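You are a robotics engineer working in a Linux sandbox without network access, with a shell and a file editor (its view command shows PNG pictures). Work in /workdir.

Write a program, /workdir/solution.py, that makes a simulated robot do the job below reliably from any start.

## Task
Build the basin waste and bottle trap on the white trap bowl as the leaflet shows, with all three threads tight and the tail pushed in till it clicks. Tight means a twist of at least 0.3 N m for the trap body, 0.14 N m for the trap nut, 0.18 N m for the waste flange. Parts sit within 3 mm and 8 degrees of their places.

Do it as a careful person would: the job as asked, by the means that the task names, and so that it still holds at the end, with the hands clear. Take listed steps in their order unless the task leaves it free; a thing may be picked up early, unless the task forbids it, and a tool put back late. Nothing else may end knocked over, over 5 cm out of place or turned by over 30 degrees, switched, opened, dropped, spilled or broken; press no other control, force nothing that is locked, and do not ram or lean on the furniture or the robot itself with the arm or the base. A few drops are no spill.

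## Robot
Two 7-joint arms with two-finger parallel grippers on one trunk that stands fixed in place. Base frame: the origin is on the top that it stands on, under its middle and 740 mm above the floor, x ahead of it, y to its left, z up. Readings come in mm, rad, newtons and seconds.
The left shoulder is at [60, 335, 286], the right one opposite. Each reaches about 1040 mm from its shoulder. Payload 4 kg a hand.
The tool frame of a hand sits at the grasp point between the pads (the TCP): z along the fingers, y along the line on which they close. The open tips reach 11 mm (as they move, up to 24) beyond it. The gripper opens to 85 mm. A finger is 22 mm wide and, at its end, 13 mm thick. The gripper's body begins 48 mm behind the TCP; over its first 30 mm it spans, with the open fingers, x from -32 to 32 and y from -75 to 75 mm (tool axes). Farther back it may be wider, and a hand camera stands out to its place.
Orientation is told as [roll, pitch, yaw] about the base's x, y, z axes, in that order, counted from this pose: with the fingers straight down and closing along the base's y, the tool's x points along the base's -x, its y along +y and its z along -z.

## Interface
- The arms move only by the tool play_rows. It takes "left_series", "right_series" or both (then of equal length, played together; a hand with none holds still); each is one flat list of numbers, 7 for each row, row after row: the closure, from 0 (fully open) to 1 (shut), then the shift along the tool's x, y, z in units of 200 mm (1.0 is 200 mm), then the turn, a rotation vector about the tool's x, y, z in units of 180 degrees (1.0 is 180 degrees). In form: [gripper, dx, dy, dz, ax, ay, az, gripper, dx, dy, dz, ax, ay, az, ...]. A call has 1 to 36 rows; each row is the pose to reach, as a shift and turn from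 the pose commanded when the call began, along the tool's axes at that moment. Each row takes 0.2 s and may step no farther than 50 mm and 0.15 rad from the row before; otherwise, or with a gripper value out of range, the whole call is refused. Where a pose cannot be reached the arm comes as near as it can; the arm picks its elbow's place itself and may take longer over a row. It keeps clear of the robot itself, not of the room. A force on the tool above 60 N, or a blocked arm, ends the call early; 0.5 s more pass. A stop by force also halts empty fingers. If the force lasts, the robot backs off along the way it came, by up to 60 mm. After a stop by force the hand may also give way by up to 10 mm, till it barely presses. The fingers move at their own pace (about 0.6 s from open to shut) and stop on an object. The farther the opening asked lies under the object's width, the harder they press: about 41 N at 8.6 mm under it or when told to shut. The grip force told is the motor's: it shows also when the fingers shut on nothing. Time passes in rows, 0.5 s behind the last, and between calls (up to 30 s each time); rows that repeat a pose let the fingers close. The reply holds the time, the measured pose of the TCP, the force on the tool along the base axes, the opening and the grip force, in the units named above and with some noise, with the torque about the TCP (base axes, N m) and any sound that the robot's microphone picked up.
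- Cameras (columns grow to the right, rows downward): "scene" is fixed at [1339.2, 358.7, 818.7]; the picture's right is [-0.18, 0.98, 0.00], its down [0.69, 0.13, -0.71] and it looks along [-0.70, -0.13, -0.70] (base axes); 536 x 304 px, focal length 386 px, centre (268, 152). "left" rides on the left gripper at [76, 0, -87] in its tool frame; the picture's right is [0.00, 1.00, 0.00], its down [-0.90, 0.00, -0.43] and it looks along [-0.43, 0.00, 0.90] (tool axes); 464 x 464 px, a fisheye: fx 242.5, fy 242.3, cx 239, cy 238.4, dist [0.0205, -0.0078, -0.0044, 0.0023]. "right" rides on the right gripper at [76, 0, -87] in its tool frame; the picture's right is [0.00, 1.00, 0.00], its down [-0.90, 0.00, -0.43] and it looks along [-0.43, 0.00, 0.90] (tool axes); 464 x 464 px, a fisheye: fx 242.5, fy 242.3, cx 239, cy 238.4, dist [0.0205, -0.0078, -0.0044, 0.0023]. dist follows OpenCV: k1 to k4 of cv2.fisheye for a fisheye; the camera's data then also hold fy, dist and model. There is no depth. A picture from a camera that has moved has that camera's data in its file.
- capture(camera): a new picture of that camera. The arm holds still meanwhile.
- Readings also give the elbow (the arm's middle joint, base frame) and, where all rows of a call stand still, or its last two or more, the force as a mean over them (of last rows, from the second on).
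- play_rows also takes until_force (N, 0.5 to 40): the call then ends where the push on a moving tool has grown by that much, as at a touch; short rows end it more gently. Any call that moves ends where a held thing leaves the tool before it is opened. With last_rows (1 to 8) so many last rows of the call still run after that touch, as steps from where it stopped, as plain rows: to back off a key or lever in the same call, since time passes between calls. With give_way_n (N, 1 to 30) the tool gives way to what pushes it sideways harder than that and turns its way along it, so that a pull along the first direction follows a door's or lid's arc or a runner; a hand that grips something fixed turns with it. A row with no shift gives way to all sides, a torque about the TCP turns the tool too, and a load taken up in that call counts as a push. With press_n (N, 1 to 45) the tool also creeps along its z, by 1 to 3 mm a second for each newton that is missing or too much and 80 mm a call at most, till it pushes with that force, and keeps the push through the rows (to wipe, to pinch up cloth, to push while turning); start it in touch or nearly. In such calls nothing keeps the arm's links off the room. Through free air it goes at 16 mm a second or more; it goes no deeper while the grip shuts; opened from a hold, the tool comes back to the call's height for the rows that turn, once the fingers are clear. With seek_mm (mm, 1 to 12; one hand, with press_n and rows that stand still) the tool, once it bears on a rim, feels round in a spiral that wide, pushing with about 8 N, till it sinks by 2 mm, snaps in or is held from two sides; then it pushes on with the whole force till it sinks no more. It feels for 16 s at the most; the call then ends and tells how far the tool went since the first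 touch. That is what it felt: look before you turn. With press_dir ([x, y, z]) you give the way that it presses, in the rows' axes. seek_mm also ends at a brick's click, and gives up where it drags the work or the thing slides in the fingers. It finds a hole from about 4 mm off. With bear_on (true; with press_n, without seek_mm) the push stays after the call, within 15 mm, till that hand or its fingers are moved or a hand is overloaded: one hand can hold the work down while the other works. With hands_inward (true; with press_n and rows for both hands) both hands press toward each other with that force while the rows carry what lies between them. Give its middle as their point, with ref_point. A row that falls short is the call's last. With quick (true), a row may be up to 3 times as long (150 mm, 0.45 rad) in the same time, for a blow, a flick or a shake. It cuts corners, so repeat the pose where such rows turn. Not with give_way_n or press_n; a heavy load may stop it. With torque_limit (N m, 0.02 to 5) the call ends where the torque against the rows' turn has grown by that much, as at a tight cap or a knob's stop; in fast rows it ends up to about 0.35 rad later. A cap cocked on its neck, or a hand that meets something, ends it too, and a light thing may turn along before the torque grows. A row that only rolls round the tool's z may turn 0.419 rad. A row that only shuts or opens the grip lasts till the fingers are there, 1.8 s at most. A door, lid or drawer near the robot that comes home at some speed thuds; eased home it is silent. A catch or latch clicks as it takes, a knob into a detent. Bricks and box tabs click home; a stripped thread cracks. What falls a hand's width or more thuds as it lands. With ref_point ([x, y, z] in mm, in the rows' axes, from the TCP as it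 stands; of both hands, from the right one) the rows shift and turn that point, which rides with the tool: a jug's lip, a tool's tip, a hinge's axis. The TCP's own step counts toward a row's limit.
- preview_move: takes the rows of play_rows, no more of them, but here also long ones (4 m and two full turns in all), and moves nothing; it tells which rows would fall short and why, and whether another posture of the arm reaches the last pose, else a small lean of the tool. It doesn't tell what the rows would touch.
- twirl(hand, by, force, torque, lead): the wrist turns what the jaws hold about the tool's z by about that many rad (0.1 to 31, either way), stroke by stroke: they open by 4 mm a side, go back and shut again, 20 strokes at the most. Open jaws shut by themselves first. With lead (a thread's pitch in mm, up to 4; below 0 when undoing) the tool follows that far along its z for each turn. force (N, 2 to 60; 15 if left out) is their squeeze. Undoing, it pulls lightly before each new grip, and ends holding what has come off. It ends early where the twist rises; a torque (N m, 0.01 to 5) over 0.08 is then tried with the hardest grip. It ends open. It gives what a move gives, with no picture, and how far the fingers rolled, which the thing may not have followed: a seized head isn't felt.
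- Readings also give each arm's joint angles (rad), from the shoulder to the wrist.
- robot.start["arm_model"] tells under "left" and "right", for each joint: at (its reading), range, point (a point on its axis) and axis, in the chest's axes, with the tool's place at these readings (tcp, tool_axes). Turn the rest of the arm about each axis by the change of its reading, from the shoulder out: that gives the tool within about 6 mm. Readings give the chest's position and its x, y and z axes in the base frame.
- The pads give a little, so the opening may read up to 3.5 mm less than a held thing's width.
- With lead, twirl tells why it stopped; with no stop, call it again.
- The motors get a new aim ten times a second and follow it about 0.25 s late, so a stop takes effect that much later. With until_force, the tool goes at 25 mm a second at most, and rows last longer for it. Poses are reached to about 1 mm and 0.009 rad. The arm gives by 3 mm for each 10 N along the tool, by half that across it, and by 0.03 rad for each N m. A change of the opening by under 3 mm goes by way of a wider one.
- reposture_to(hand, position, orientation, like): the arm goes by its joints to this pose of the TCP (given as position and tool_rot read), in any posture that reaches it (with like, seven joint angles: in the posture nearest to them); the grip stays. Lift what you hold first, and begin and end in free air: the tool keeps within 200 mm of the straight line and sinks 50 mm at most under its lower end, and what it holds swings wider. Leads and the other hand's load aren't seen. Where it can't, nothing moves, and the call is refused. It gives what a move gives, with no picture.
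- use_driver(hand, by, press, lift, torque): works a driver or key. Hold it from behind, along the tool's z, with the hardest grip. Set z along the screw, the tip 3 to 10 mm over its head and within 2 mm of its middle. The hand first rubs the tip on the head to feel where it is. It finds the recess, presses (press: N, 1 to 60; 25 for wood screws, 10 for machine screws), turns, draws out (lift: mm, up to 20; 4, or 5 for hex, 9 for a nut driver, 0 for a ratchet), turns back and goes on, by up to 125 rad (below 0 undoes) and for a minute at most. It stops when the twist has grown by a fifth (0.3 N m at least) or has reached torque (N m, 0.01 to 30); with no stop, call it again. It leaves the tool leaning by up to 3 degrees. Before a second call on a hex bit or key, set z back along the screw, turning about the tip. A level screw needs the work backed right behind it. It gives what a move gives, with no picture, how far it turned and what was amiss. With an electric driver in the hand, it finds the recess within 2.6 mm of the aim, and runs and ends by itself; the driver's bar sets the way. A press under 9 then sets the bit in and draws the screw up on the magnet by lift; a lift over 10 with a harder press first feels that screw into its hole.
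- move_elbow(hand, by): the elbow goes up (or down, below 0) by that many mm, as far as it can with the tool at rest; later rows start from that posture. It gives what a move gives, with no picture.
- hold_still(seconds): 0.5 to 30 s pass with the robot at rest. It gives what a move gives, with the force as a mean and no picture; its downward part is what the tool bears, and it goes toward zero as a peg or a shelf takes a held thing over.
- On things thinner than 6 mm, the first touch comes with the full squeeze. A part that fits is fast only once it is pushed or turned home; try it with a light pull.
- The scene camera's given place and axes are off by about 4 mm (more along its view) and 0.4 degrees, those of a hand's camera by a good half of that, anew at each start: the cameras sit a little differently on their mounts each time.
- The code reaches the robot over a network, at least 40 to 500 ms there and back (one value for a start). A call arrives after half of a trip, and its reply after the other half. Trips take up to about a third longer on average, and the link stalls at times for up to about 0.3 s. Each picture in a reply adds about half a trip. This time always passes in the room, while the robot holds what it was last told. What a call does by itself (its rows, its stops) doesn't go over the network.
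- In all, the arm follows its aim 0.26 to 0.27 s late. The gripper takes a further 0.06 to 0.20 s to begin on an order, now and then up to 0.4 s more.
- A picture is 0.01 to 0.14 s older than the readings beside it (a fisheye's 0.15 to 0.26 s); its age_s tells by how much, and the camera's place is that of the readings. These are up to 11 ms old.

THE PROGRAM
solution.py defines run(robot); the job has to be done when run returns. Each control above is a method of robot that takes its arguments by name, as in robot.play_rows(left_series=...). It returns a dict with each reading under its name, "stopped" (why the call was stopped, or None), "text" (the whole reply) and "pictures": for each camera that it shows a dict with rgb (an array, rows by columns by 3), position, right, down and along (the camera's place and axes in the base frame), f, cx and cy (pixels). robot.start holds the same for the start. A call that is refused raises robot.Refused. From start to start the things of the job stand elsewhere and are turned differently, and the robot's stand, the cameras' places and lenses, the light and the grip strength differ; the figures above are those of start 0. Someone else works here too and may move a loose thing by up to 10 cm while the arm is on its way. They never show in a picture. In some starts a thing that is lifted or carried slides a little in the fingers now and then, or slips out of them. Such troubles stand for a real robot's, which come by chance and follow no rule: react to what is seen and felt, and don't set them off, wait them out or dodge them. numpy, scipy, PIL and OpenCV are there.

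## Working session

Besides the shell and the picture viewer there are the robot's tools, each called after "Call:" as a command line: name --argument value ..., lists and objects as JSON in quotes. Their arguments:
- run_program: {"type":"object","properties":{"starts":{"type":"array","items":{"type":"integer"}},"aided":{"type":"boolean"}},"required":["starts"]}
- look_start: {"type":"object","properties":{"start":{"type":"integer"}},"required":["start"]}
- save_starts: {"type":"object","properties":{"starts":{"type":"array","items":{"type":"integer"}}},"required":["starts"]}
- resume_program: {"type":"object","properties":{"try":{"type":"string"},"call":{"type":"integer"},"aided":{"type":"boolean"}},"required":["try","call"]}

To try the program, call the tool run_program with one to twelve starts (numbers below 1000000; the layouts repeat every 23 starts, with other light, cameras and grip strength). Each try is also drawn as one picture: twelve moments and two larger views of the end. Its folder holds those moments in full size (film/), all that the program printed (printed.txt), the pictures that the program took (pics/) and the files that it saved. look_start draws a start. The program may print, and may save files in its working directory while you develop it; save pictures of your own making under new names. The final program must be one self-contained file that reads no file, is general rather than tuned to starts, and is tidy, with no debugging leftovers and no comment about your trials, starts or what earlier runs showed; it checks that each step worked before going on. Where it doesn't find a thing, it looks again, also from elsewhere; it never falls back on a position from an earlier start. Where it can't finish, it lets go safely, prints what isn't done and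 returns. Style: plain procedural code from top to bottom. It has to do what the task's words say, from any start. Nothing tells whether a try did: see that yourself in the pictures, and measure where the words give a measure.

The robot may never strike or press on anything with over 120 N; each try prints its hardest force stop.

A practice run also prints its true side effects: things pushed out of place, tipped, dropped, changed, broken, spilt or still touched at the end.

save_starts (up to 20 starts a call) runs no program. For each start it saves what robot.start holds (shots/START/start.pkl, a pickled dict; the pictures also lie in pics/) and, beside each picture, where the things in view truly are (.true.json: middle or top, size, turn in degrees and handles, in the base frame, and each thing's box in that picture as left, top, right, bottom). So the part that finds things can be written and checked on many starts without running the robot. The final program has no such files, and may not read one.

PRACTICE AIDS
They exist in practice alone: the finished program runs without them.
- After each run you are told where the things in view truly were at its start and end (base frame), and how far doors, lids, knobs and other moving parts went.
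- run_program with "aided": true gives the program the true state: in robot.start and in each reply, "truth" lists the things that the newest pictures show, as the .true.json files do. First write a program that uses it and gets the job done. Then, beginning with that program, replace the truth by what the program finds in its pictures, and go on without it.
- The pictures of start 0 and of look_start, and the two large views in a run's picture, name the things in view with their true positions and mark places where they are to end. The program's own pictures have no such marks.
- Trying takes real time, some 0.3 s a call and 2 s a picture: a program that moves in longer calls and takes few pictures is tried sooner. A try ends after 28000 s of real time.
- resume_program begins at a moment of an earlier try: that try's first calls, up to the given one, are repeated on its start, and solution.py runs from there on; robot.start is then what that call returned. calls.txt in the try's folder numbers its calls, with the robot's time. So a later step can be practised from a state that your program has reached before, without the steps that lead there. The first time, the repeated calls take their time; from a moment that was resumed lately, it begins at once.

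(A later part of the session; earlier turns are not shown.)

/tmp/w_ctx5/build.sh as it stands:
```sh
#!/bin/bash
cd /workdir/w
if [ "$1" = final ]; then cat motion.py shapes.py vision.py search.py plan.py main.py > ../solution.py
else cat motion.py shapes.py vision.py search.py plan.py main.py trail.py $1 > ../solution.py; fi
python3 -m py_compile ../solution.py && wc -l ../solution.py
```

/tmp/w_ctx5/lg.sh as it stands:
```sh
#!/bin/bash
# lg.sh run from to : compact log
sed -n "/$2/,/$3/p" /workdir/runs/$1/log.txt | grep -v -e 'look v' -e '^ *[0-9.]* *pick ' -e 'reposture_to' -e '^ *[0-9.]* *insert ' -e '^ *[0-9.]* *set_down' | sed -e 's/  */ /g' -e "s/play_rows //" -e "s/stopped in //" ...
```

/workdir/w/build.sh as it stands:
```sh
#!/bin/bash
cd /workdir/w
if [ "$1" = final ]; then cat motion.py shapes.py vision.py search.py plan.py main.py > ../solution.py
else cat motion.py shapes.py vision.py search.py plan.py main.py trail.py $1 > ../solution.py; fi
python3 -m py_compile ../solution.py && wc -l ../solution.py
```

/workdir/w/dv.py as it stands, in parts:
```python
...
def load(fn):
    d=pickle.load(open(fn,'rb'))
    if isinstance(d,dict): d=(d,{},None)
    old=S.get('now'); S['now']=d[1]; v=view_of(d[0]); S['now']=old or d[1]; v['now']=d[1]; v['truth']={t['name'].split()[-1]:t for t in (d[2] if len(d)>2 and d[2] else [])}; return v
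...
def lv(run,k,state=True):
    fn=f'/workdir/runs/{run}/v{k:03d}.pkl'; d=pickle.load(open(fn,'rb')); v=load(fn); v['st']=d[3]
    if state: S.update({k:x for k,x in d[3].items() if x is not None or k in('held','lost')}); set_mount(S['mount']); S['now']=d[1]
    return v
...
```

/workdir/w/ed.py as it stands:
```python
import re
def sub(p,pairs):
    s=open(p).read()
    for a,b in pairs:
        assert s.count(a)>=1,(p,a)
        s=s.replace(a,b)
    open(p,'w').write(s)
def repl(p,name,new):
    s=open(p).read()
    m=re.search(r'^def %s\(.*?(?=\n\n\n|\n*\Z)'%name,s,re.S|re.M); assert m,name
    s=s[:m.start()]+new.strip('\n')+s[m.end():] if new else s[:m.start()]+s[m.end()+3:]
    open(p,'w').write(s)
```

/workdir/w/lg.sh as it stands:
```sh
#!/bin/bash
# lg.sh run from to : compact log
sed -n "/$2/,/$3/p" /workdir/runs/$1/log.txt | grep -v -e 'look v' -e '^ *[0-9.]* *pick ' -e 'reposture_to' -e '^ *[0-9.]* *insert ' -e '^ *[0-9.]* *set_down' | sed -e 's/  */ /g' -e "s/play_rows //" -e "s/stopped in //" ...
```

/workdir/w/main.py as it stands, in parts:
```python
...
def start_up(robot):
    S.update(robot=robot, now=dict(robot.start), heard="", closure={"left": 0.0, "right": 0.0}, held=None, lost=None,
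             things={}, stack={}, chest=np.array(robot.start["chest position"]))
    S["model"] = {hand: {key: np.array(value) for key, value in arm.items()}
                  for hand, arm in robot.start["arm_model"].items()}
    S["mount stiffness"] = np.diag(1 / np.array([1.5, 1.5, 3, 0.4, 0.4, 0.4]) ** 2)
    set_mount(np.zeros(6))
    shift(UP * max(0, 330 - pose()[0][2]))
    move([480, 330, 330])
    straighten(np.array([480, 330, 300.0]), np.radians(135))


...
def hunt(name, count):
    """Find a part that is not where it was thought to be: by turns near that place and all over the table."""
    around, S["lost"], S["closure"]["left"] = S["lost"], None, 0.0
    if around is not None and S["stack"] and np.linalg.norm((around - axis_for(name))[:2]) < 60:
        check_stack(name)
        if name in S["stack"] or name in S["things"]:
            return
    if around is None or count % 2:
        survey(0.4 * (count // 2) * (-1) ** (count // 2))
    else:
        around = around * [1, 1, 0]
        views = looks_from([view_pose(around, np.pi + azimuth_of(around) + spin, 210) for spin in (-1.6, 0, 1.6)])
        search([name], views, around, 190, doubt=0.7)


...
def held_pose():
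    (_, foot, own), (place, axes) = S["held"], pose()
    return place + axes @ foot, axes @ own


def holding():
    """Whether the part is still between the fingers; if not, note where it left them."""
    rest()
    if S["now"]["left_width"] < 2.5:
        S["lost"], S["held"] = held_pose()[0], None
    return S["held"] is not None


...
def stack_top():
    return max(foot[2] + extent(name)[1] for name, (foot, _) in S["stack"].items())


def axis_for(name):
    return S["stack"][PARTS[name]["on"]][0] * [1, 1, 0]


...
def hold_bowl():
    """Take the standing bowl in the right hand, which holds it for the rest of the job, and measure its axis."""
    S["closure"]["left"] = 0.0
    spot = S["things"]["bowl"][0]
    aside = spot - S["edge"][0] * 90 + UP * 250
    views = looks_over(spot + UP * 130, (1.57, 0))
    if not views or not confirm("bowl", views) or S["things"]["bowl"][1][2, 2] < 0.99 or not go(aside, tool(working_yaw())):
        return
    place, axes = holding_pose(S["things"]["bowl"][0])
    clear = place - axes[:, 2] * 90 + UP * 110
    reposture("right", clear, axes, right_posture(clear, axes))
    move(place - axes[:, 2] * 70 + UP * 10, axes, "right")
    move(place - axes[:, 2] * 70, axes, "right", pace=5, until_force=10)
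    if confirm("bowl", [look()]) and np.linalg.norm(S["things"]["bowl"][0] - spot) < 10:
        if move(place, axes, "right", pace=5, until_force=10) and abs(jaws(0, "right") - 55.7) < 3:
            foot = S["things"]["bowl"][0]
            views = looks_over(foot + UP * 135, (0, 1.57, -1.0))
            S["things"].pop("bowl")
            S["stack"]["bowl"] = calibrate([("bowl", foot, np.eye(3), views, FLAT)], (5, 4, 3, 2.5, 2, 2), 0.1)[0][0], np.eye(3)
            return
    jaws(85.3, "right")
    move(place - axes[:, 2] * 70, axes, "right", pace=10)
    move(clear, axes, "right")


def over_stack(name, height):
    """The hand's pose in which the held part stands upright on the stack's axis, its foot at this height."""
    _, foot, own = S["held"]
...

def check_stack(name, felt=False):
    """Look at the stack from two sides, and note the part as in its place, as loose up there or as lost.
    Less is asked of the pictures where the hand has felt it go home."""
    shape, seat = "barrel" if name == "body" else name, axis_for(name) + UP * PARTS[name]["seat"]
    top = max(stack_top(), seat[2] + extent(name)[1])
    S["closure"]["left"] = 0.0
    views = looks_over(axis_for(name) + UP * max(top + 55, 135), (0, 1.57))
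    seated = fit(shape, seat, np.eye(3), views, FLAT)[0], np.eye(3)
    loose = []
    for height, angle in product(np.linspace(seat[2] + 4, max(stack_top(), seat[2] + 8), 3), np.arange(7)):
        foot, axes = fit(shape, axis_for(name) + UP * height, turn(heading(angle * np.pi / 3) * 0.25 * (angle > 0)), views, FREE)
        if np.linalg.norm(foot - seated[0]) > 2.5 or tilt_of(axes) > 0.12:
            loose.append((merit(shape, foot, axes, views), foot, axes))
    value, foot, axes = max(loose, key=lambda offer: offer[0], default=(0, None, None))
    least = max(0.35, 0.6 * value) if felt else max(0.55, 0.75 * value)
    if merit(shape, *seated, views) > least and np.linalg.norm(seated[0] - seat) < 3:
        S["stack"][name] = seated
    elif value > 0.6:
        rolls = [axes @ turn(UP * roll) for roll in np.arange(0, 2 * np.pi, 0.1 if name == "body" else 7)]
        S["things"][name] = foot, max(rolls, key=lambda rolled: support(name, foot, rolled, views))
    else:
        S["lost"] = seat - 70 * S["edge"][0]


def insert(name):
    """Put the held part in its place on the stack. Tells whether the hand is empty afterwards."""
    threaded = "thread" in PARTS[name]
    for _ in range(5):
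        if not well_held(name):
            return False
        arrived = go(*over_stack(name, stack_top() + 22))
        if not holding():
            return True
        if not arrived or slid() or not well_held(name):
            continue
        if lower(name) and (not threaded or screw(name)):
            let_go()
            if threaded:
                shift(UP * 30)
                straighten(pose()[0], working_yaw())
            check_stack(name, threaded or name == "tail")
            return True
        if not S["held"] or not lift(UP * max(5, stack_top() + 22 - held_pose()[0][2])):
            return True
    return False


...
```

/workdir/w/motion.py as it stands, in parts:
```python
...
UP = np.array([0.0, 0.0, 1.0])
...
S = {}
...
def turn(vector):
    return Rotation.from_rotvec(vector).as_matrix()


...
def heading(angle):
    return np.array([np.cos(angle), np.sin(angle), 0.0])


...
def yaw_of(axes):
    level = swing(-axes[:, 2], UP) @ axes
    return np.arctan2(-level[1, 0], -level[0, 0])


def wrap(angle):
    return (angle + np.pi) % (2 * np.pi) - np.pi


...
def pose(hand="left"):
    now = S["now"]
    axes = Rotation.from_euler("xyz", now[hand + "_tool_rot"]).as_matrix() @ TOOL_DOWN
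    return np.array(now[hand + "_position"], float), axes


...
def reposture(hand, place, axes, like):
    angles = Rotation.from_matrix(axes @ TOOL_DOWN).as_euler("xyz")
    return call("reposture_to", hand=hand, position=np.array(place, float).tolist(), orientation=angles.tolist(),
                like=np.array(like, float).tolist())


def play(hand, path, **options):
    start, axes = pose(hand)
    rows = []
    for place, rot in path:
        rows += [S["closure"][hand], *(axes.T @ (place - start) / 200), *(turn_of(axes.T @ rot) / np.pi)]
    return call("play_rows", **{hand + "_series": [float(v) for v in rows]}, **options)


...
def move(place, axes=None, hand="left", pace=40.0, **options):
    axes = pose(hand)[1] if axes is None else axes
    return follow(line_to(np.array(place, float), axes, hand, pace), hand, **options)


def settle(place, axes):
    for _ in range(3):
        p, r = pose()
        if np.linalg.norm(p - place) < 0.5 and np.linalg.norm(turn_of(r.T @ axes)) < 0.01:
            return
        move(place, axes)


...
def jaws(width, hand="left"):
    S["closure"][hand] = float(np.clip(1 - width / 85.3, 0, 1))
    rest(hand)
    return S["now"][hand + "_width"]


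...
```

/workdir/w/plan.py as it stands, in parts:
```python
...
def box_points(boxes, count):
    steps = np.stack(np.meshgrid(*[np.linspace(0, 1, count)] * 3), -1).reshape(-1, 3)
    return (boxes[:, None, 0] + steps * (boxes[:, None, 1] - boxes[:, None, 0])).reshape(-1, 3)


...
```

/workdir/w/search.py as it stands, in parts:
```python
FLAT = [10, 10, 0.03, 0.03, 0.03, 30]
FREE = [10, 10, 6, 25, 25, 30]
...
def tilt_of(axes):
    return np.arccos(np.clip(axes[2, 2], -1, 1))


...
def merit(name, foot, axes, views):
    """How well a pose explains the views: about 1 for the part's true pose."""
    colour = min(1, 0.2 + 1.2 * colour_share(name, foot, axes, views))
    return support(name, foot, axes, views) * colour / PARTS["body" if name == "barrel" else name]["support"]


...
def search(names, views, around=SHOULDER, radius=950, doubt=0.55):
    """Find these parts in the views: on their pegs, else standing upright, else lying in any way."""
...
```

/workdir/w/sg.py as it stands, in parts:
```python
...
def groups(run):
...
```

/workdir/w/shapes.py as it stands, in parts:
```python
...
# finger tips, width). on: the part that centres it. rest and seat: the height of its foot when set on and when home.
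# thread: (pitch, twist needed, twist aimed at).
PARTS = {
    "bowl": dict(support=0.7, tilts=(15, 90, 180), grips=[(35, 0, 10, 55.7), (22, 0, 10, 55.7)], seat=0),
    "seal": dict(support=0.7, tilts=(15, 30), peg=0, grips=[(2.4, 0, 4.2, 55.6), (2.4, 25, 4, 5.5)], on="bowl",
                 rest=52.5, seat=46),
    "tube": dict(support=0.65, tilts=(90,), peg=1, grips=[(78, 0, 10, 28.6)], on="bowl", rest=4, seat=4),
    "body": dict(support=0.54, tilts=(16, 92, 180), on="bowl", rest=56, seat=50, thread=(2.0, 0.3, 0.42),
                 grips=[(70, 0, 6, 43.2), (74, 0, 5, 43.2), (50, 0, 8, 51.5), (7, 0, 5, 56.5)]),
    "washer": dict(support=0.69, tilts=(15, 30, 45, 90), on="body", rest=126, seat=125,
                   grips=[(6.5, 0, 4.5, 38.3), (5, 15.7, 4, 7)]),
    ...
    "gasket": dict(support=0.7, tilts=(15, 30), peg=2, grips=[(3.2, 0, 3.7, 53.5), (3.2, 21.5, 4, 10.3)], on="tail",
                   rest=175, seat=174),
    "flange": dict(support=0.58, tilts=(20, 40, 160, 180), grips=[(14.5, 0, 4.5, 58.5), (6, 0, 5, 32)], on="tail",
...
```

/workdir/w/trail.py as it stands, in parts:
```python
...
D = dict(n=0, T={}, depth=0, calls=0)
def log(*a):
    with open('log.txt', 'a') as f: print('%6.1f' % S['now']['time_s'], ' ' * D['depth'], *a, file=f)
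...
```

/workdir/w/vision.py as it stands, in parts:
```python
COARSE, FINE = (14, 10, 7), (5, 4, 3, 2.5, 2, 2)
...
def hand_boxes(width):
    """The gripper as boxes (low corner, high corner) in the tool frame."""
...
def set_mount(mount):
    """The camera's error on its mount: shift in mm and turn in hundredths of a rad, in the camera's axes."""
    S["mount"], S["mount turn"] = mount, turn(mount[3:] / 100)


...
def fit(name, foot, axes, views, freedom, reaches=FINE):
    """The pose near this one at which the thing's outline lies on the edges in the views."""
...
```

```bash
cd /workdir; for s in 77 78; do echo == $s; N=16 W=165 w/lg.sh 022_start$s 'add flange' 'add basket' | grep -v -e grasp; done; echo == 81;  N=14 W=165 w/lg.sh 022_start81 'add cover' 'END' | grep -v grasp; echo; grep -h -B1 -A2 "confirm .* False" runs/022_start{71,77,80,82}/log.txt | grep -v -e 'look v' -e picked -e '^--' | sed 's/  */ /g' | cut -c1-150
```

```text
== 77
 986.4 add flange #518
1000.1 confirm flange True m 1.10/1.02 [767.0 331.3 -0.0] TRUE [767 331] z[0.0, 18.0] T0
1012.4 > {'until_force': 20} left [765.9, 328.6, 59.6] F [0.1, 0.3, -0.3] Mz 0.0 0.02 w 0.0 j [-0. -1.4] row 5 : the held thing left the tool; the commanded pose is 
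1013.2 picked EMPTY
1013.2 hunt flange 0 #536
1028.0 search True cpu 1 mount [-0.51 1.63 -2.72 -0.16 -0.26 0.21] flange [765.9 331.2 -0.0]
1041.4 confirm flange True m 1.05/1.01 [766.1 331.4 -0.0] TRUE [766 331] z[0.0, 18.0] T0
1052.8 picked held [-1.4 0.2 29.6] pitch 5.0 w 57.8 world [767.0 328.8 30.2]
1059.1 slid False held [-1.2 0.1 29.9] pitch 3.3 w 57.8 world [416.6 44.0 200.2] T1.7@-109 TRUE [416 44] z[198.0, 220.0] T3 m 1.06
1066.3 > {'until_force': 5} left [418.2, 41.4, 202.5] F [-0.1, 0.5, 0.4] Mz 0.03 0.03 w 57.8 j [-0. -2.2] row 7 : touch #570
1068.0 lowered True held [-1.2 0.1 29.9] pitch 3.3 w 57.8 world [418.4 41.8 172.6] 
1075.8 > twirl {'hand': 'left', 'by': 2, 'force': 14, 'lead': np.float64(1.5), 'torque': 0.162} left [418.0, 39.6, 200.8] F [0.8, -0.4, -0.2] Mz -0.01 0.0 w 72.7 j [
== 78
 922.8 add flange #382
 939.3 confirm flange True m 0.98/0.87 [706.0 596.8 -0.0] TRUE [706 597] z[0.0, 18.0] T0
 954.4 > {'until_force': 20} left [706.7, 594.8, 58.8] F [0.0, -0.1, -0.8] Mz 0.0 -0.02 w 0.0 j [-0.1 -0.9] row 5 : the held thing left the tool; the commanded pose 
 955.5 picked EMPTY
 955.5 hunt flange 0 #400
 972.8 search True cpu 1 mount [ 3.59 1.7 -4.21 -0.1 0. 0.2 ] flange [705.0 596.8 -0.0]
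 988.4 confirm flange True m 1.05/1.02 [705.1 597.1 -0.0] TRUE [705 597] z[0.0, 18.0] T0
1004.6 picked held [0.4 -0.8 29.6] pitch 0.1 w 58.5 world [704.5 596.8 31.1]
1014.3 slid False held [0.2 -0.0 28.6] pitch 1.2 w 58.5 world [407.6 30.5 201.7] T1.2@125 TRUE [408 30] z[200.0, 220.0] T1 m 1.00
1023.9 > {'until_force': 5} left [407.2, 30.0, 202.1] F [0.3, -0.1, 0.5] Mz -0.02 0.02 w 58.5 j [-0.2 -2.2] row 7 : touch #437
1026.2 lowered True held [0.2 -0.0 28.6] pitch 1.2 w 58.5 world [407.0 30.8 173.5] 
1034.3 > twirl {'hand': 'left', 'by': 2, 'force': 14, 'lead': np.float64(1.5), 'torque': 0.162} left [406.9, 30.4, 201.2] F [0.4, 0.4, -0.6] Mz 0.0 0.04 w 72.7 j [-0
== 81
1037.4 add cover #494
1059.6 confirm cover True m 0.94/0.94 [818.1 572.4 0.0] TRUE [818 572] z[0.0, 26.0] T0
1073.8 picked held [-6.2 -0.3 34.3] pitch 19.3 w 48.0 world [813.4 571.3 29.4]
1073.8 landing ('[654.6 433.7 48.4]', 'lean 19')
1079.2 slid False held [-6.6 0.3 34.0] pitch 20.2 w 48.0 world [660.0 434.0 38.4] T1.1@32 TRUE [660 434] z[38.0, 64.0] T1 m 0.80
1083.8 > {'until_force': 4} left [654.1, 434.1, 48.7] F [0.3, -0.5, 1.3] Mz 0.0 0.02 w 48.0 j [-0. -0.] row 16 : touch #515
1097.6 confirm cover True m 1.06/1.07 [659.6 435.0 14.0] TRUE [660 435] z[14.0, 40.0] T0
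1110.0 picked held [0.2 -0.8 36.1] pitch -0.3 w 47.0 world [659.1 434.6 43.7]
1116.3 slid False held [-0.8 0.4 36.3] pitch 0.7 w 47.0 world [407.3 30.3 228.7] T1.6@44 TRUE [408 31] z[228.0, 255.0] T1 m 0.84
1125.5 lowered True held [-0.8 0.4 36.3] pitch 0.7 w 47.0 world [408.8 31.1 192.7] 

 788.7 confirm gasket False m 0.79/0.29 TRUE [639 335] z[24.0, 29.0] T0
 788.7 hunt gasket 0 #369
 139.4 confirm bowl False m 0.03/0.04 TRUE [369 -14] z[0.0, 60.0] T0
 143.7 bowl None TRUE [369 -14] z[0.0, 60.0] T0 right [466.1 -45.1 160.5] 85.2
 143.7 hunt bowl 0 #76
1177.3 confirm cover False m 0.44/0.01 TRUE [669 528] z[0.0, 26.0] T0
1177.3 hunt cover 0 #481
 473.7 confirm washer False m 0.39/0.01 TRUE [767 476] z[0.0, 9.0] T0
 473.7 hunt washer 0 #213
```

```bash
cd /workdir; cat > w/tq.py <<'E'
import sys,glob,re
for f in sorted(glob.glob(f'runs/{sys.argv[1]}_*/log.txt')):
    out=[];cur=None;seq=[];rolled=[]
    for l in open(f):
        m=re.search(r' add (\w+)',l)
        if m: cur=m[1]
        if 'crack' in l: out.append('CRACK')
        if '> twirl' in l:
            m=re.search(r'fingers rolled: ([-\d.]+)',l); rolled.append(float(m[1]) if m else 0); seq=[]
        m=re.search(r'> play_rows \{\} left \[.*?, .*?, (.*?)\].*Mz (\S+) (\S+)',l)
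        if m: seq.append((float(m[2])-float(m[3]))/2); z=m[1]
        if ' screwed ' in l:
            out.append('%s %s rolled %.1f n%d [%s]'%(cur,l.split()[-1][0],sum(rolled),len(seq),' '.join('%.2f'%x for x in seq[-2:]))); seq=[];rolled=[]
    print(f.split('start')[1].split('/')[0],' | '.join(out))
E
python3 w/tq.py 022; N=30 W=330 w/lg.sh 022_start73 'add nut' 'add tail' | grep -e twirl -e Mz | cut -c1-20,60-330
```

```text
71 body T rolled 18.8 n4 [0.06 0.49] | nut T rolled 18.4 n14 [0.21 0.23] | flange T rolled 18.9 n3 [0.08 0.36]
72 body T rolled 18.8 n21 [0.41 0.43] | nut T rolled 18.6 n12 [0.22 0.23] | flange T rolled 19.0 n6 [0.28 0.29]
73 body T rolled 18.9 n6 [0.36 0.59] | nut T rolled 18.4 n3 [0.10 0.41] | flange T rolled 18.8 n5 [0.27 0.31]
74 
75 body T rolled 18.9 n5 [0.33 0.43] | nut T rolled 18.4 n14 [0.20 0.23] | flange T rolled 19.0 n4 [0.27 0.35]
76 body T rolled 18.8 n5 [0.39 0.50] | nut T rolled 18.4 n14 [0.18 0.23] | flange T rolled 18.8 n5 [0.27 0.29]
77 body T rolled 18.8 n5 [0.15 0.74] | nut T rolled 18.6 n15 [0.15 0.24] | flange T rolled 18.8 n6 [0.28 0.31]
78 body T rolled 18.8 n4 [0.40 0.42] | nut T rolled 18.4 n14 [0.20 0.22] | flange T rolled 18.8 n5 [0.26 0.30]
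79 body T rolled 18.8 n5 [0.39 0.49] | nut T rolled 18.6 n13 [0.22 0.23] | flange T rolled 18.8 n4 [0.06 0.33]
80 body T rolled 18.9 n7 [0.15 0.43] | nut T rolled 18.4 n13 [0.08 0.23] | flange T rolled 18.8 n4 [0.27 0.41]
81 body T rolled 19.0 n4 [0.40 0.46] | nut T rolled 18.4 n12 [0.16 0.23] | flange T rolled 18.8 n3 [0.10 0.42]
82 body T rolled 18.8 n5 [0.30 0.49] | nut T rolled 18.6 n12 [0.09 0.23] | flange T rolled 18.8 n6 [0.26 0.31]
 598.3 > {'until_for.4, -0.6, -0.2] Mz -0.02 -0.07 w 52.8 j [ 0.4 -1.9] row 9 : touch #288
 608.0 > twirl {'han': np.float64(2.0), 'torque': 0.12600000000000003} left [407.3, 30.7, 149.0] F [-0.3, 0.9, -0.4] Mz 0.01 -0.01 w 66.7 j [-0.1 -0.2] fingers rolled: 2.007|strokes: 2 #291
 673.8 > twirl {'hand': np.float64(2.0), 'torque': 0.12600000000000003} left [407.8, 32.3, 145.7] F [-0.4, -0.5, 0.6] Mz -0.01 -0.02 w 66.1 j [-1.2 3. ] fingers rolled: 16.406|strokes: 6 #293
 695.8 > twirl {'hand': np.float64(2.0), 'torque': 0.12600000000000003} left [407.9, 31.4, 144.8] F [0.3, -0.2, -0.2] Mz 0.0 -0.01 w 66.1 j [-0.4 0.5] fingers rolled: 0.017|strokes: 2|stopped: the twist at the wrist rose to the torque asked for #295
 698.5 > {} left [40 0.03 0.03 w 52.7 j [-0.4 0.5] #297
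 699.8 > {} left [40 0.08 -0.09 w 52.7 j [-0.4 0.5] #298
 701.1 > {} left [40 0.2 -0.19 w 52.7 j [-0.4 0.5] #299
 702.4 > {} left [400.18 -0.15 w 52.7 j [-0.4 0.5] #300
 703.7 > {} left [400.18 -0.12 w 52.7 j [-0.4 0.5] #301
 705.0 > {} left [40 0.1 -0.11 w 52.7 j [-0.4 0.5] #302
 706.3 > {} left [400.18 -0.17 w 52.7 j [-0.4 0.6] #303
 707.6 > {} left [400.19 -0.18 w 52.7 j [-0.4 0.6] #304
 709.7 > {} left [40 0.2 -0.22 w 52.7 j [-0.4 0.6] #305
 711.0 > {} left [40 0.21 -0.2 w 52.7 j [-0.5 0.6] #306
 712.3 > {} left [40 0.15 -0.15 w 52.7 j [-0.5 0.6] #307
 713.7 > {} left [40 0.22 -0.18 w 52.7 j [-0.5 0.6] #308
 715.0 > {} left [40 0.2 -0.17 w 52.7 j [-0.5 0.6] #309
 716.3 > {} left [40 0.22 -0.2 w 52.7 j [-0.5 0.6] #310
 717.6 > {} left [40z 0.13 -0.21 w 52.7 j [-0.5 0.6] #311
 718.9 > {} left [40 0.2 -0.2 w 52.7 j [-0.5 0.6] #312
 720.2 > {} left [400.2 -0.21 w 52.7 j [-0.5 0.6] #313
 721.5 > {} left [400.15 -0.09 w 52.7 j [-0.5 0.6] #314
 722.8 > {} left [400.2 -0.16 w 52.7 j [-0.5 0.7] #315
```

```bash
cd /workdir; N=60 W=330 w/lg.sh 022_start73 'add nut' 'add tail' | grep -e twirl -e Mz | tail -8 | sed 's/np.float64//; s/0.12600000000000003/.126/' | cut -c1-260; cat > w/tq2.py <<'E'
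import sys,glob,re
for f in sorted(glob.glob(f'runs/{sys.argv[1]}_*/log.txt')):
    cur=None;seq=[]
    for l in open(f):
        m=re.search(r' add (\w+)',l)
        if m: cur=m[1]
        if cur!=sys.argv[2]: continue
        if '> twirl' in l:
            m=re.search(r'fingers rolled: ([-\d.]+)',l); seq.append('T%.2f'%float(m[1]))
        m=re.search(r'> play_rows \{\} left \[.*?, .*?, (.*?)\].*Mz (\S+) (\S+)',l)
        if m: seq.append('%d'%round((float(m[2])-float(m[3]))*50))
    print(f.split('start')[1].split('/')[0],' '.join(seq))
E
python3 w/tq2.py 022 nut; python3 w/tq2.py 022 body | head -3;  python3 w/tq2.py 022 flange | head -3; grep -n "nut" runs/017_start6/log.txt | head -20 | cut -c1-200
```

```text
 721.5 > {} left [407.9, 32.2, 144.1] F [2.2, 0.5, 0.3] Mz 0.15 -0.09 w 52.7 j [-0.5 0.6] #314
 722.8 > {} left [407.4, 32.2, 144.1] F [1.8, 0.3, 0.2] Mz 0.2 -0.16 w 52.7 j [-0.5 0.7] #315
 724.1 > {} left [408.0, 32.0, 144.1] F [1.2, 1.2, 0.2] Mz 0.21 -0.14 w 52.7 j [-0.5 0.7] #316
 725.5 > {} left [408.2, 31.6, 144.1] F [0.7, 1.2, 0.2] Mz 0.1 -0.12 w 52.7 j [-0.5 0.7] #317
 737.8 > twirl {'hand': 'left', 'by': 25, 'force': 14, 'lead': (2.0), 'torque': .126} left [408.0, 31.2, 143.0] F [0.4, 0.1, 0.3] Mz 0.0 0.02 w 66.0 j [-0.5 0.8] fingers rolled: 0.017|strokes: 2|stopped: the twist at the wrist rose to the torque asked for #318
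 740.5 > {} left [407.8, 31.3, 144.2] F [0.4, 1.0, -0.1] Mz 0.01 -0.02 w 52.8 j [-0.5 0.8] #320
 741.9 > {} left [407.9, 31.3, 144.2] F [0.7, 1.1, 0.7] Mz 0.09 -0.11 w 52.8 j [-0.5 0.8] #321
 743.2 > {} left [408.0, 31.4, 144.3] F [-1.5, -0.2, 0.4] Mz 0.39 -0.43 w 52.8 j [-0.5 0.8] #322
71 T2.01 T16.41 T0.04 -1 14 16 10 16 22 15 20 6 2 22 22 21 23
72 T2.01 T16.41 T0.19 0 6 15 21 18 14 14 18 18 18 22 22
73 T2.01 T16.41 T0.02 0 8 20 16 15 11 18 18 21 20 15 20 18 21 17 20 20 12 18 18 11 T0.02 2 10 41
74 
75 T2.01 T16.41 T0.04 0 6 19 16 14 16 16 22 17 18 16 16 20 22
76 T2.01 T16.41 T0.04 -4 13 19 18 16 18 16 18 16 18 19 18 18 22
77 T2.01 T16.41 T0.19 0 9 11 17 19 18 15 15 20 17 22 18 22 15 24
78 T2.01 T16.41 T0.04 -6 7 16 20 19 19 22 15 18 19 20 22 20 22
79 T2.01 T16.41 T0.19 2 10 16 6 10 12 16 8 22 11 8 22 22
80 T2.01 T16.41 T0.02 2 6 18 16 16 18 16 16 18 16 14 8 23
81 T2.01 T16.41 T0.04 2 11 15 15 16 16 19 22 17 20 16 22
82 T2.01 T16.41 T0.19 2 18 15 16 20 18 20 18 22 20 9 24
71 T2.01 T16.41 T0.37 -9 33 6 50
72 T2.01 T16.41 T0.37 5 13 19 22 26 30 24 20 22 21 18 18 21 22 29 30 34 30 38 40 43
73 T2.01 T16.41 T0.47 -5 29 37 29 36 59
71 T2.01 T16.41 T0.52 5 8 36
72 T2.01 T16.41 T0.54 -1 12 13 28 28 29
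73 T2.01 T16.41 T0.37 -1 9 26 26 31
75:pick nut tilt 0.0 yaw 2.37565356331265
76: 283.1 nut down [540.8, 121.4, 26.9] [0.0, -0.005, 2.375] F [0.6, 0.3, 1.1] M [-0.02, 0.0, 0.0] w 74.2 0.1 
77: 284.9 nut shut [540.4, 121.5, 26.9] [-0.001, -0.005, 2.375] F [1.0, -0.2, -0.5] M [-0.03, -0.02, -0.01] w 52.1 39.7 
78: 286.6 nut lifted [541.2, 122.1, 51.6] [-0.001, -0.005, 2.375] F [-0.1, -0.1, 0.2] M [0.0, -0.02, -0.03] w 52.1 39.8 
79:     TRUE nut [541.0, 122.0, 35.0] yaw -108.0 tilt 0 [24.0, 46.0]
80: 295.5 nut above [408.4, 31.2, 164.4] [0.0, -0.002, -1.745] F [-0.3, -0.1, -0.2] M [0.01, -0.01, 0.01] w 52.1 38.9 
81: 298.8 nut in z=123.2 [408.4, 30.9, 149.8] [0.0, -0.002, -1.745] F [1.2, -0.3, 0.5] M [-0.03, 0.07, 0.01] w 52.1 39.7 stopped in row 11 (left hand): touch
82:     TRUE nut [408.0, 31.0, 134.0] yaw 16.0 tilt 0 [123.0, 144.0]
84: 364.3 nut twirl [408.8, 30.6, 145.1] [-0.011, -0.003, -0.867] F [-0.3, 0.5, 0.3] M [0.02, 0.02, 0.01] w 65.4 0.0 fingers rolled: 17.977|strokes: 6
86: 387.3 nut twirl [408.7, 30.8, 145.3] [0.01, -0.009, 2.574] F [0.1, -0.6, 0.3] M [0.03, -0.03, 0.02] w 66.1 0.1 fingers rolled: 0.541|strokes: 2|stopped: the twist at the wrist rose to the torque a
88:     TRUE nut [408.0, 31.0, 128.0] yaw 22.0 tilt 0 [117.0, 138.0]
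91: 389.1 nut regrip [408.7, 30.8, 145.5] [0.01, -0.009, 2.574] F [-0.8, 0.3, -0.1] M [0.0, -0.05, 0.03] w 53.1 39.6 
95:     TRUE nut [408.0, 31.0, 128.0] yaw 19.0 tilt 0 [117.0, 138.0]
178:     TRUE nut [409.0, 31.0, 128.0] yaw 15.0 tilt 0 [117.0, 138.0]
```

```bash
cd /workdir; cat > w/t41.py <<'E'
import sys,glob,re,pickle
sys.path.insert(0,'w'); 
exec(open('w/sg.py').read())
for run in sorted(x.split('/')[-1] for x in glob.glob(f'runs/{sys.argv[1]}_*')):
    y={}
    for kind,n,ks,l in groups(run):
        if n in('body','nut','flange') and kind in('slid','check'):
            tr={t['name'].split()[-1]:t for t in pickle.load(open(f'runs/{run}/v{ks[-1]:03d}.pkl','rb'))[2]}
            y.setdefault(n,{})[kind]=tr.get(n,{}).get('yaw'); 
            if kind=='check': y[n]['z']=tr[n]['foot_top_z']; y[n]['body']=tr.get('body',{}).get('yaw'); y[n]['tail']=tr.get('tail',{}).get('yaw')
    print(run[-2:],' | '.join('%s %+.0f z%s body %s'%(n,-((d['check']-d['slid']+180)%360-180),d['z'],d['body']) for n,d in y.items() if 'check' in d))
E
python3 w/t41.py 022; python3 -c "
import pickle
for t in pickle.load(open('runs/022_start73/v060.pkl','rb'))[2]:
    if 'nut' in t['name'] or 'body' in t['name']: print(t)"
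```

```text
71 body +5 z[50.0, 128.0] body 45.0 | nut -6 z[117.0, 138.0] body 44.0 | flange +7 z[168.0, 186.0] body 43.0
72 body +4 z[50.0, 128.0] body -28.0 | nut -8 z[117.0, 138.0] body -30.0 | flange +8 z[168.0, 186.0] body -31.0
73 body +8 z[50.0, 128.0] body -118.0 | nut +4 z[117.0, 138.0] body -121.0 | flange +8 z[168.0, 186.0] body -120.0
74 
75 body +6 z[50.0, 128.0] body 40.0 | nut -8 z[117.0, 138.0] body 39.0 | flange +9 z[168.0, 186.0] body 40.0
76 body +5 z[50.0, 128.0] body 44.0 | nut -7 z[117.0, 138.0] body 44.0 | flange +7 z[168.0, 186.0] body 44.0
77 body +10 z[50.0, 128.0] body -46.0 | nut -5 z[117.0, 138.0] body -46.0 | flange +7 z[168.0, 186.0] body -45.0
78 body +7 z[50.0, 128.0] body -79.0 | nut -6 z[117.0, 138.0] body -80.0 | flange +7 z[168.0, 186.0] body -80.0
79 body +9 z[50.0, 128.0] body 163.0 | nut -7 z[117.0, 138.0] body 163.0 | flange +10 z[168.0, 186.0] body 163.0
80 body +4 z[50.0, 128.0] body 45.0 | nut -7 z[117.0, 138.0] body 44.0 | flange +12 z[168.0, 186.0] body 42.0
81 body +6 z[50.0, 128.0] body 43.0 | nut -8 z[117.0, 138.0] body 43.0 | flange +10 z[168.0, 186.0] body 43.0
82 body +6 z[50.0, 128.0] body -134.0 | nut -8 z[117.0, 138.0] body -134.0 | flange +8 z[168.0, 186.0] body -135.0
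{'name': 'trap body', 'centre': [402.0, 22.0, 89.0], 'size': [78.0, 56.0, 78.0], 'yaw': -120.0, 'tilt': 0, 'foot_top_z': [50.0, 128.0]}
{'name': 'trap nut', 'centre': [408.0, 31.0, 128.0], 'size': [52.0, 52.0, 21.0], 'yaw': 91.0, 'tilt': 0, 'foot_top_z': [117.0, 138.0]}
```

```bash
cd /workdir; cat > /tmp/e.py <<'E'
exec(open('w/ed.py').read())
sub('w/main.py',[
('''    set_mount(np.zeros(6))
''','''    set_mount(np.zeros(6))
    S["right at rest"] = *pose("right"), robot.start["right_joint angles"]
'''),
('''    move(clear, axes, "right")


def over_stack''','''    move(clear, axes, "right")
    reposture("right", *S["right at rest"])


def over_stack'''),
('''    if around is not None and S["stack"] and np.linalg.norm((around - axis_for(name))[:2]) < 60:
        check_stack(name)
''','''    if S["stack"] and (count == 2 or around is not None and np.linalg.norm((around - axis_for(name))[:2]) < 60):
        check_stack(name, spin=-0.25 * count)
'''),
('def check_stack(name, felt=False):','def check_stack(name, felt=False, spin=0.0):'),
('max(top + 55, 135), (0, 1.57))','max(top + 55, 135), (spin, spin + 1.57))'),
('check_stack(name, threaded or name == "tail")','check_stack(name, felt="ledge" not in PARTS[name])'),
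])
repl('w/main.py','lower','''def is_down(name, margin):
    """Whether the held part is as far down as the hand can bring it: in its place, or with the fingers on its ledge."""
    if name == "tail":
        return "snap" in S["heard"]
    place, axes = pose()
    tips = place[2] + (box_points(hand_boxes(S["now"]["left_width"]), 2) @ axes[2]).min()
    return held_pose()[0][2] < PARTS[name]["rest"] + margin or tips < PARTS[name].get("ledge", 0) + 1


def lower(name):
    """Lower the held part into its place. Where it stops short it is felt round for; a thin ring, which would tip in
    the fingers, is tried a little to the side instead. Tells whether it got there."""
    height, ring = PARTS[name]["rest"], "ledge" in PARTS[name]
    force = 16 if name == "tail" else 3.5 if ring else 5
    S["heard"] = ""
    for aside in [0] + [heading(2.4 * k) * (0.8 + 0.12 * k) for k in range(10) if ring]:
        place, axes = over_stack(name, stack_top() + 4.5)
        move(place + aside, axes, pace=4, until_force=5)
        settle(place + aside, axes)
        place = over_stack(name, height - (0 if name == "seal" else 2.5))[0]
        move(place + aside, axes, pace=0.7 if ring else 2, until_force=force)
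        if not holding():
            return False
        if is_down(name, 2.5):
            return True
    if not ring and (name != "tail" or held_pose()[0][2] > height + 2.5):
        play("left", [pose()] * 3, press_n=force + 5, seek_mm=3, press_dir=(-axes[2]).tolist())
    if name == "tail" and not is_down(name, 0) and held_pose()[0][2] < height + 25:
        move(*over_stack(name, height - 12), pace=1.5, until_force=25)
    return holding() and is_down(name, 3.3)
''')
sub('w/shapes.py',[('rest=52.5, seat=46)','rest=52.5, seat=46, ledge=46)'),('rest=126, seat=125,','rest=125, seat=125, ledge=128,'),('rest=175, seat=174)','rest=175, seat=174, ledge=174)'),
('''# thread: (pitch, twist needed, twist aimed at).''','''# ledge: the height of the face round a thin ring's place. thread: (pitch, twist needed, twist aimed at).''')])
E
python3 /tmp/e.py; sed -n '/^def settle/,/^def shift/p' w/motion.py | head -8; cat > w/t42.py <<'E'
exec(open('w/dv.py').read()); exec(open('w/sg.py').read())
import inspect as I
res={}
for run in sorted(x.split('/')[-1] for x in glob.glob(f'runs/02[12]_*'))[int(sys.argv[1])::2]:
    for kind,n,ks,l in groups(run):
        if kind=='check' and n in sys.argv[2:]:
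            views=[lv(run,k) for k in ks[-2:]]; t=views[-1]['truth'].get(n) or {}
            name=n; shape=n; seat=axis_for(name)+UP*PARTS[name]['seat']
            seated=fit(shape,seat,np.eye(3),views,FLAT)[0],np.eye(3); o=[]
            for re_ in (FINE,(9,7)+FINE):
                loose=[]
                for height, angle in product(np.linspace(seat[2] + 4, max(stack_top(), seat[2] + 8), 3), np.arange(7)):
                    foot, axes = fit(shape, axis_for(name) + UP * height, turn(heading(angle * np.pi / 3) * 0.25 * (angle > 0)), views, FREE,re_)
                    if np.linalg.norm(foot - seated[0]) > 2.5 or tilt_of(axes) > 0.12: loose.append((merit(shape, foot, axes, views), foot, axes))
                v,f,a=max(loose,key=lambda o:o[0],default=(0,seat,np.eye(3))); o.append('%.2f T%2.0f dz%.0f'%(v,np.degrees(tilt_of(a)),f[2]-seat[2]))
            print(run[-2:],n,'true T',t.get('tilt'),t.get('foot_top_z'),'flat %.2f'%merit(shape,*seated,views),o)
E
(python3 w/t42.py 0 washer > /tmp/a0.txt & python3 w/t42.py 1 washer > /tmp/a1.txt; wait); cat /tmp/a0.txt /tmp/a1.txt
```

```text
def settle(place, axes):
    for _ in range(3):
        p, r = pose()
        if np.linalg.norm(p - place) < 0.5 and np.linalg.norm(turn_of(r.T @ axes)) < 0.01:
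            return
        move(place, axes)


59 washer true T 0 [125.0, 134.0] flat 0.79 ['0.59 T11 dz3', '0.64 T12 dz3']
61 washer true T 0 [125.0, 134.0] flat 0.87 ['0.67 T15 dz3', '0.69 T10 dz3']
65 washer true T 3 [125.0, 136.0] flat 0.79 ['0.65 T10 dz4', '0.69 T 3 dz3']
67 washer true T 0 [125.0, 134.0] flat 0.85 ['0.73 T 4 dz2', '0.73 T 5 dz2']
69 washer true T 0 [125.0, 134.0] flat 0.88 ['0.71 T10 dz1', '0.67 T14 dz3']
71 washer true T 11 [122.0, 140.0] flat 0.63 ['0.57 T12 dz4', '0.63 T10 dz4']
73 washer true T 4 [124.0, 137.0] flat 0.72 ['0.57 T10 dz3', '0.63 T11 dz3']
75 washer true T 0 [125.0, 134.0] flat 0.96 ['0.65 T11 dz3', '0.65 T12 dz2']
77 washer true T 0 [125.0, 134.0] flat 0.91 ['0.65 T12 dz2', '0.68 T12 dz2']
79 washer true T 0 [125.0, 134.0] flat 0.84 ['0.58 T11 dz3', '0.62 T 9 dz3']
81 washer true T 10 [123.0, 140.0] flat 0.59 ['0.91 T10 dz2', '0.91 T10 dz2']
81 washer true T 0 [125.0, 134.0] flat 0.89 ['0.65 T 9 dz0', '0.67 T 7 dz2']
60 washer true T 5 [124.0, 138.0] flat 0.62 ['0.64 T 5 dz3', '0.66 T 7 dz3']
64 washer true T 3 [125.0, 136.0] flat 0.61 ['0.84 T 2 dz2', '0.84 T 2 dz2']
64 washer true T 0 [125.0, 134.0] flat 0.80 ['0.67 T11 dz2', '0.66 T12 dz5']
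68 washer true T 8 [123.0, 139.0] flat 0.55 ['0.59 T 8 dz5', '0.70 T 4 dz4']
70 washer true T 0 [125.0, 134.0] flat 0.88 ['0.74 T10 dz2', '0.82 T 2 dz2']
72 washer true T 9 [122.0, 140.0] flat 0.63 ['0.93 T 9 dz2', '0.97 T 9 dz2']
72 washer true T 1 [125.0, 135.0] flat 0.86 ['0.67 T10 dz3', '0.66 T12 dz2']
76 washer true T 3 [125.0, 136.0] flat 0.75 ['0.61 T11 dz1', '0.70 T 8 dz2']
78 washer true T 0 [125.0, 134.0] flat 0.80 ['0.63 T 8 dz1', '0.71 T 7 dz1']
80 washer true T 0 [125.0, 134.0] flat 0.83 ['0.62 T11 dz3', '0.70 T 5 dz2']
82 washer true T 0 [125.0, 134.0] flat 0.81 ['0.66 T12 dz3', '0.68 T11 dz3']
```

```bash
cd /workdir; cat > w/t43.py <<'E'
import sys,glob,re,pickle
for run in sys.argv[2:]:
    last=None; out=[]
    for f in sorted(glob.glob(f'runs/{run}/v*.pkl')):
        d=pickle.load(open(f,'rb')); tr={t['name'].split()[-1]:t for t in d[2] or []}; t=tr.get(sys.argv[1])
        if t and t['foot_top_z'][0]>40:
            s=(t['centre'][:2],t['tilt'],t['foot_top_z'],list(d[3]['stack'])[-1])
            if s!=last: out.append(f[-7:-4]+str(s).replace('.0',''))
            last=s
    print(run,' '.join(out[-5:]))
E
python3 w/t43.py washer 022_start71 022_start73 022_start76 021_start60 021_start68 021_start65
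```

```text
022_start71 040([408, 34], 10, [122, 140], 'body') 041([408, 34], 11, [122, 140], 'body') 042([408, 34], 11, [122, 140], 'washer') 044([408, 34], 10, [122, 140], 'washer') 045([407, 32], 0, [125, 134], 'washer')
022_start73 050([408, 32], 0, [125, 134], 'tail') 053([408, 32], 0, [125, 134], 'gasket') 056([408, 31], 0, [125, 134], 'gasket') 058([408, 31], 0, [125, 134], 'flange') 063([408, 31], 0, [125, 134], 'basket')
022_start76 055([412, 31], 0, [125, 134], 'tail') 061([412, 31], 0, [125, 134], 'gasket') 064([411, 31], 0, [125, 134], 'gasket') 066([411, 31], 0, [125, 134], 'flange') 071([411, 31], 0, [125, 134], 'basket')
021_start60 039([399, 23], 5, [124, 137], 'washer') 041([398, 22], 0, [125, 134], 'washer') 043([398, 22], 0, [125, 134], 'nut') 046([398, 21], 0, [125, 134], 'nut') 048([398, 21], 0, [125, 134], 'tail')
021_start68 059([410, 30], 0, [125, 134], 'tail') 061([410, 30], 0, [125, 134], 'gasket') 063([409, 30], 0, [125, 134], 'gasket') 066([409, 30], 0, [125, 134], 'flange') 071([409, 30], 0, [125, 134], 'basket')
021_start65 047([407, 32], 2, [125, 136], 'washer') 048([407, 32], 0, [125, 134], 'washer') 050([407, 32], 0, [125, 134], 'nut') 053([407, 31], 0, [125, 134], 'nut') 055([407, 31], 0, [125, 134], 'tail')
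```

```bash
cd /workdir; cat > w/x2.py <<'E'

def variant(robot):
    b=[t for t in robot.start['truth'] if 'bowl' in t['name'] and 'seal' not in t['name']][0]
    D['far']={878:'body',703:'nut',836:'flange'}.get(0)
    D['far']=FAR.get(int(b['centre'][0]))
def tighten(aim):
    name=S['held'][0]; far=D['far']==name
    if name=='nut': aim=0.42
    if S["now"]["left_joint angles"][6] > 2.0:
        move(pose()[0], turn(UP * 1.5) @ pose()[1])
    jaws(0); seq=[]; y0=yaw_of(pose()[1]); S['heard']=''; ok=False
    for k in range(90 if far else 45):
        place, axes = pose()
        play("left", [(place, axes @ turn(UP * 0.01))] * 3)
        t=(S["now"]["left_wrist_torque"][2] - S["now"]["right_wrist_torque"][2]) / 2
        seq.append('%.0f:%.0f'%(-np.degrees(wrap(yaw_of(pose()[1])-y0)),t*100)+('!'+S['heard'] if S['heard'] else ''))
        ok|=t>aim
        if S['heard'] or t>(2.5 if far else aim): break
    log('CURVE',name,far,' '.join(seq))
    return ok
E
python3 - <<'E'
import json
xs={}
for s in range(83,95):
    for c in('scene','left','right'):
        for t in json.load(open(f'/workdir/shots/{s%23}/pics/000_{c}.true.json'))['things']:
            if t['name']=='trap bowl': xs[s]=int(t['centre'][0])
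print(xs)
open('/workdir/w/x2.py','a').write('FAR=%r\n'%{xs[83]:'nut',xs[85]:'flange',xs[87]:'body',xs[88]:'nut',xs[89]:'flange'})
E
tail -1 w/x2.py; w/build.sh x2.py
```

```text
{83: 819, 84: 700, 85: 821, 86: 726, 87: 806, 88: 730, 89: 709, 90: 826, 91: 857, 92: 863, 93: 870, 94: 878}
FAR={819: 'nut', 821: 'flange', 806: 'body', 730: 'nut', 709: 'flange'}
1605 ../solution.py
```

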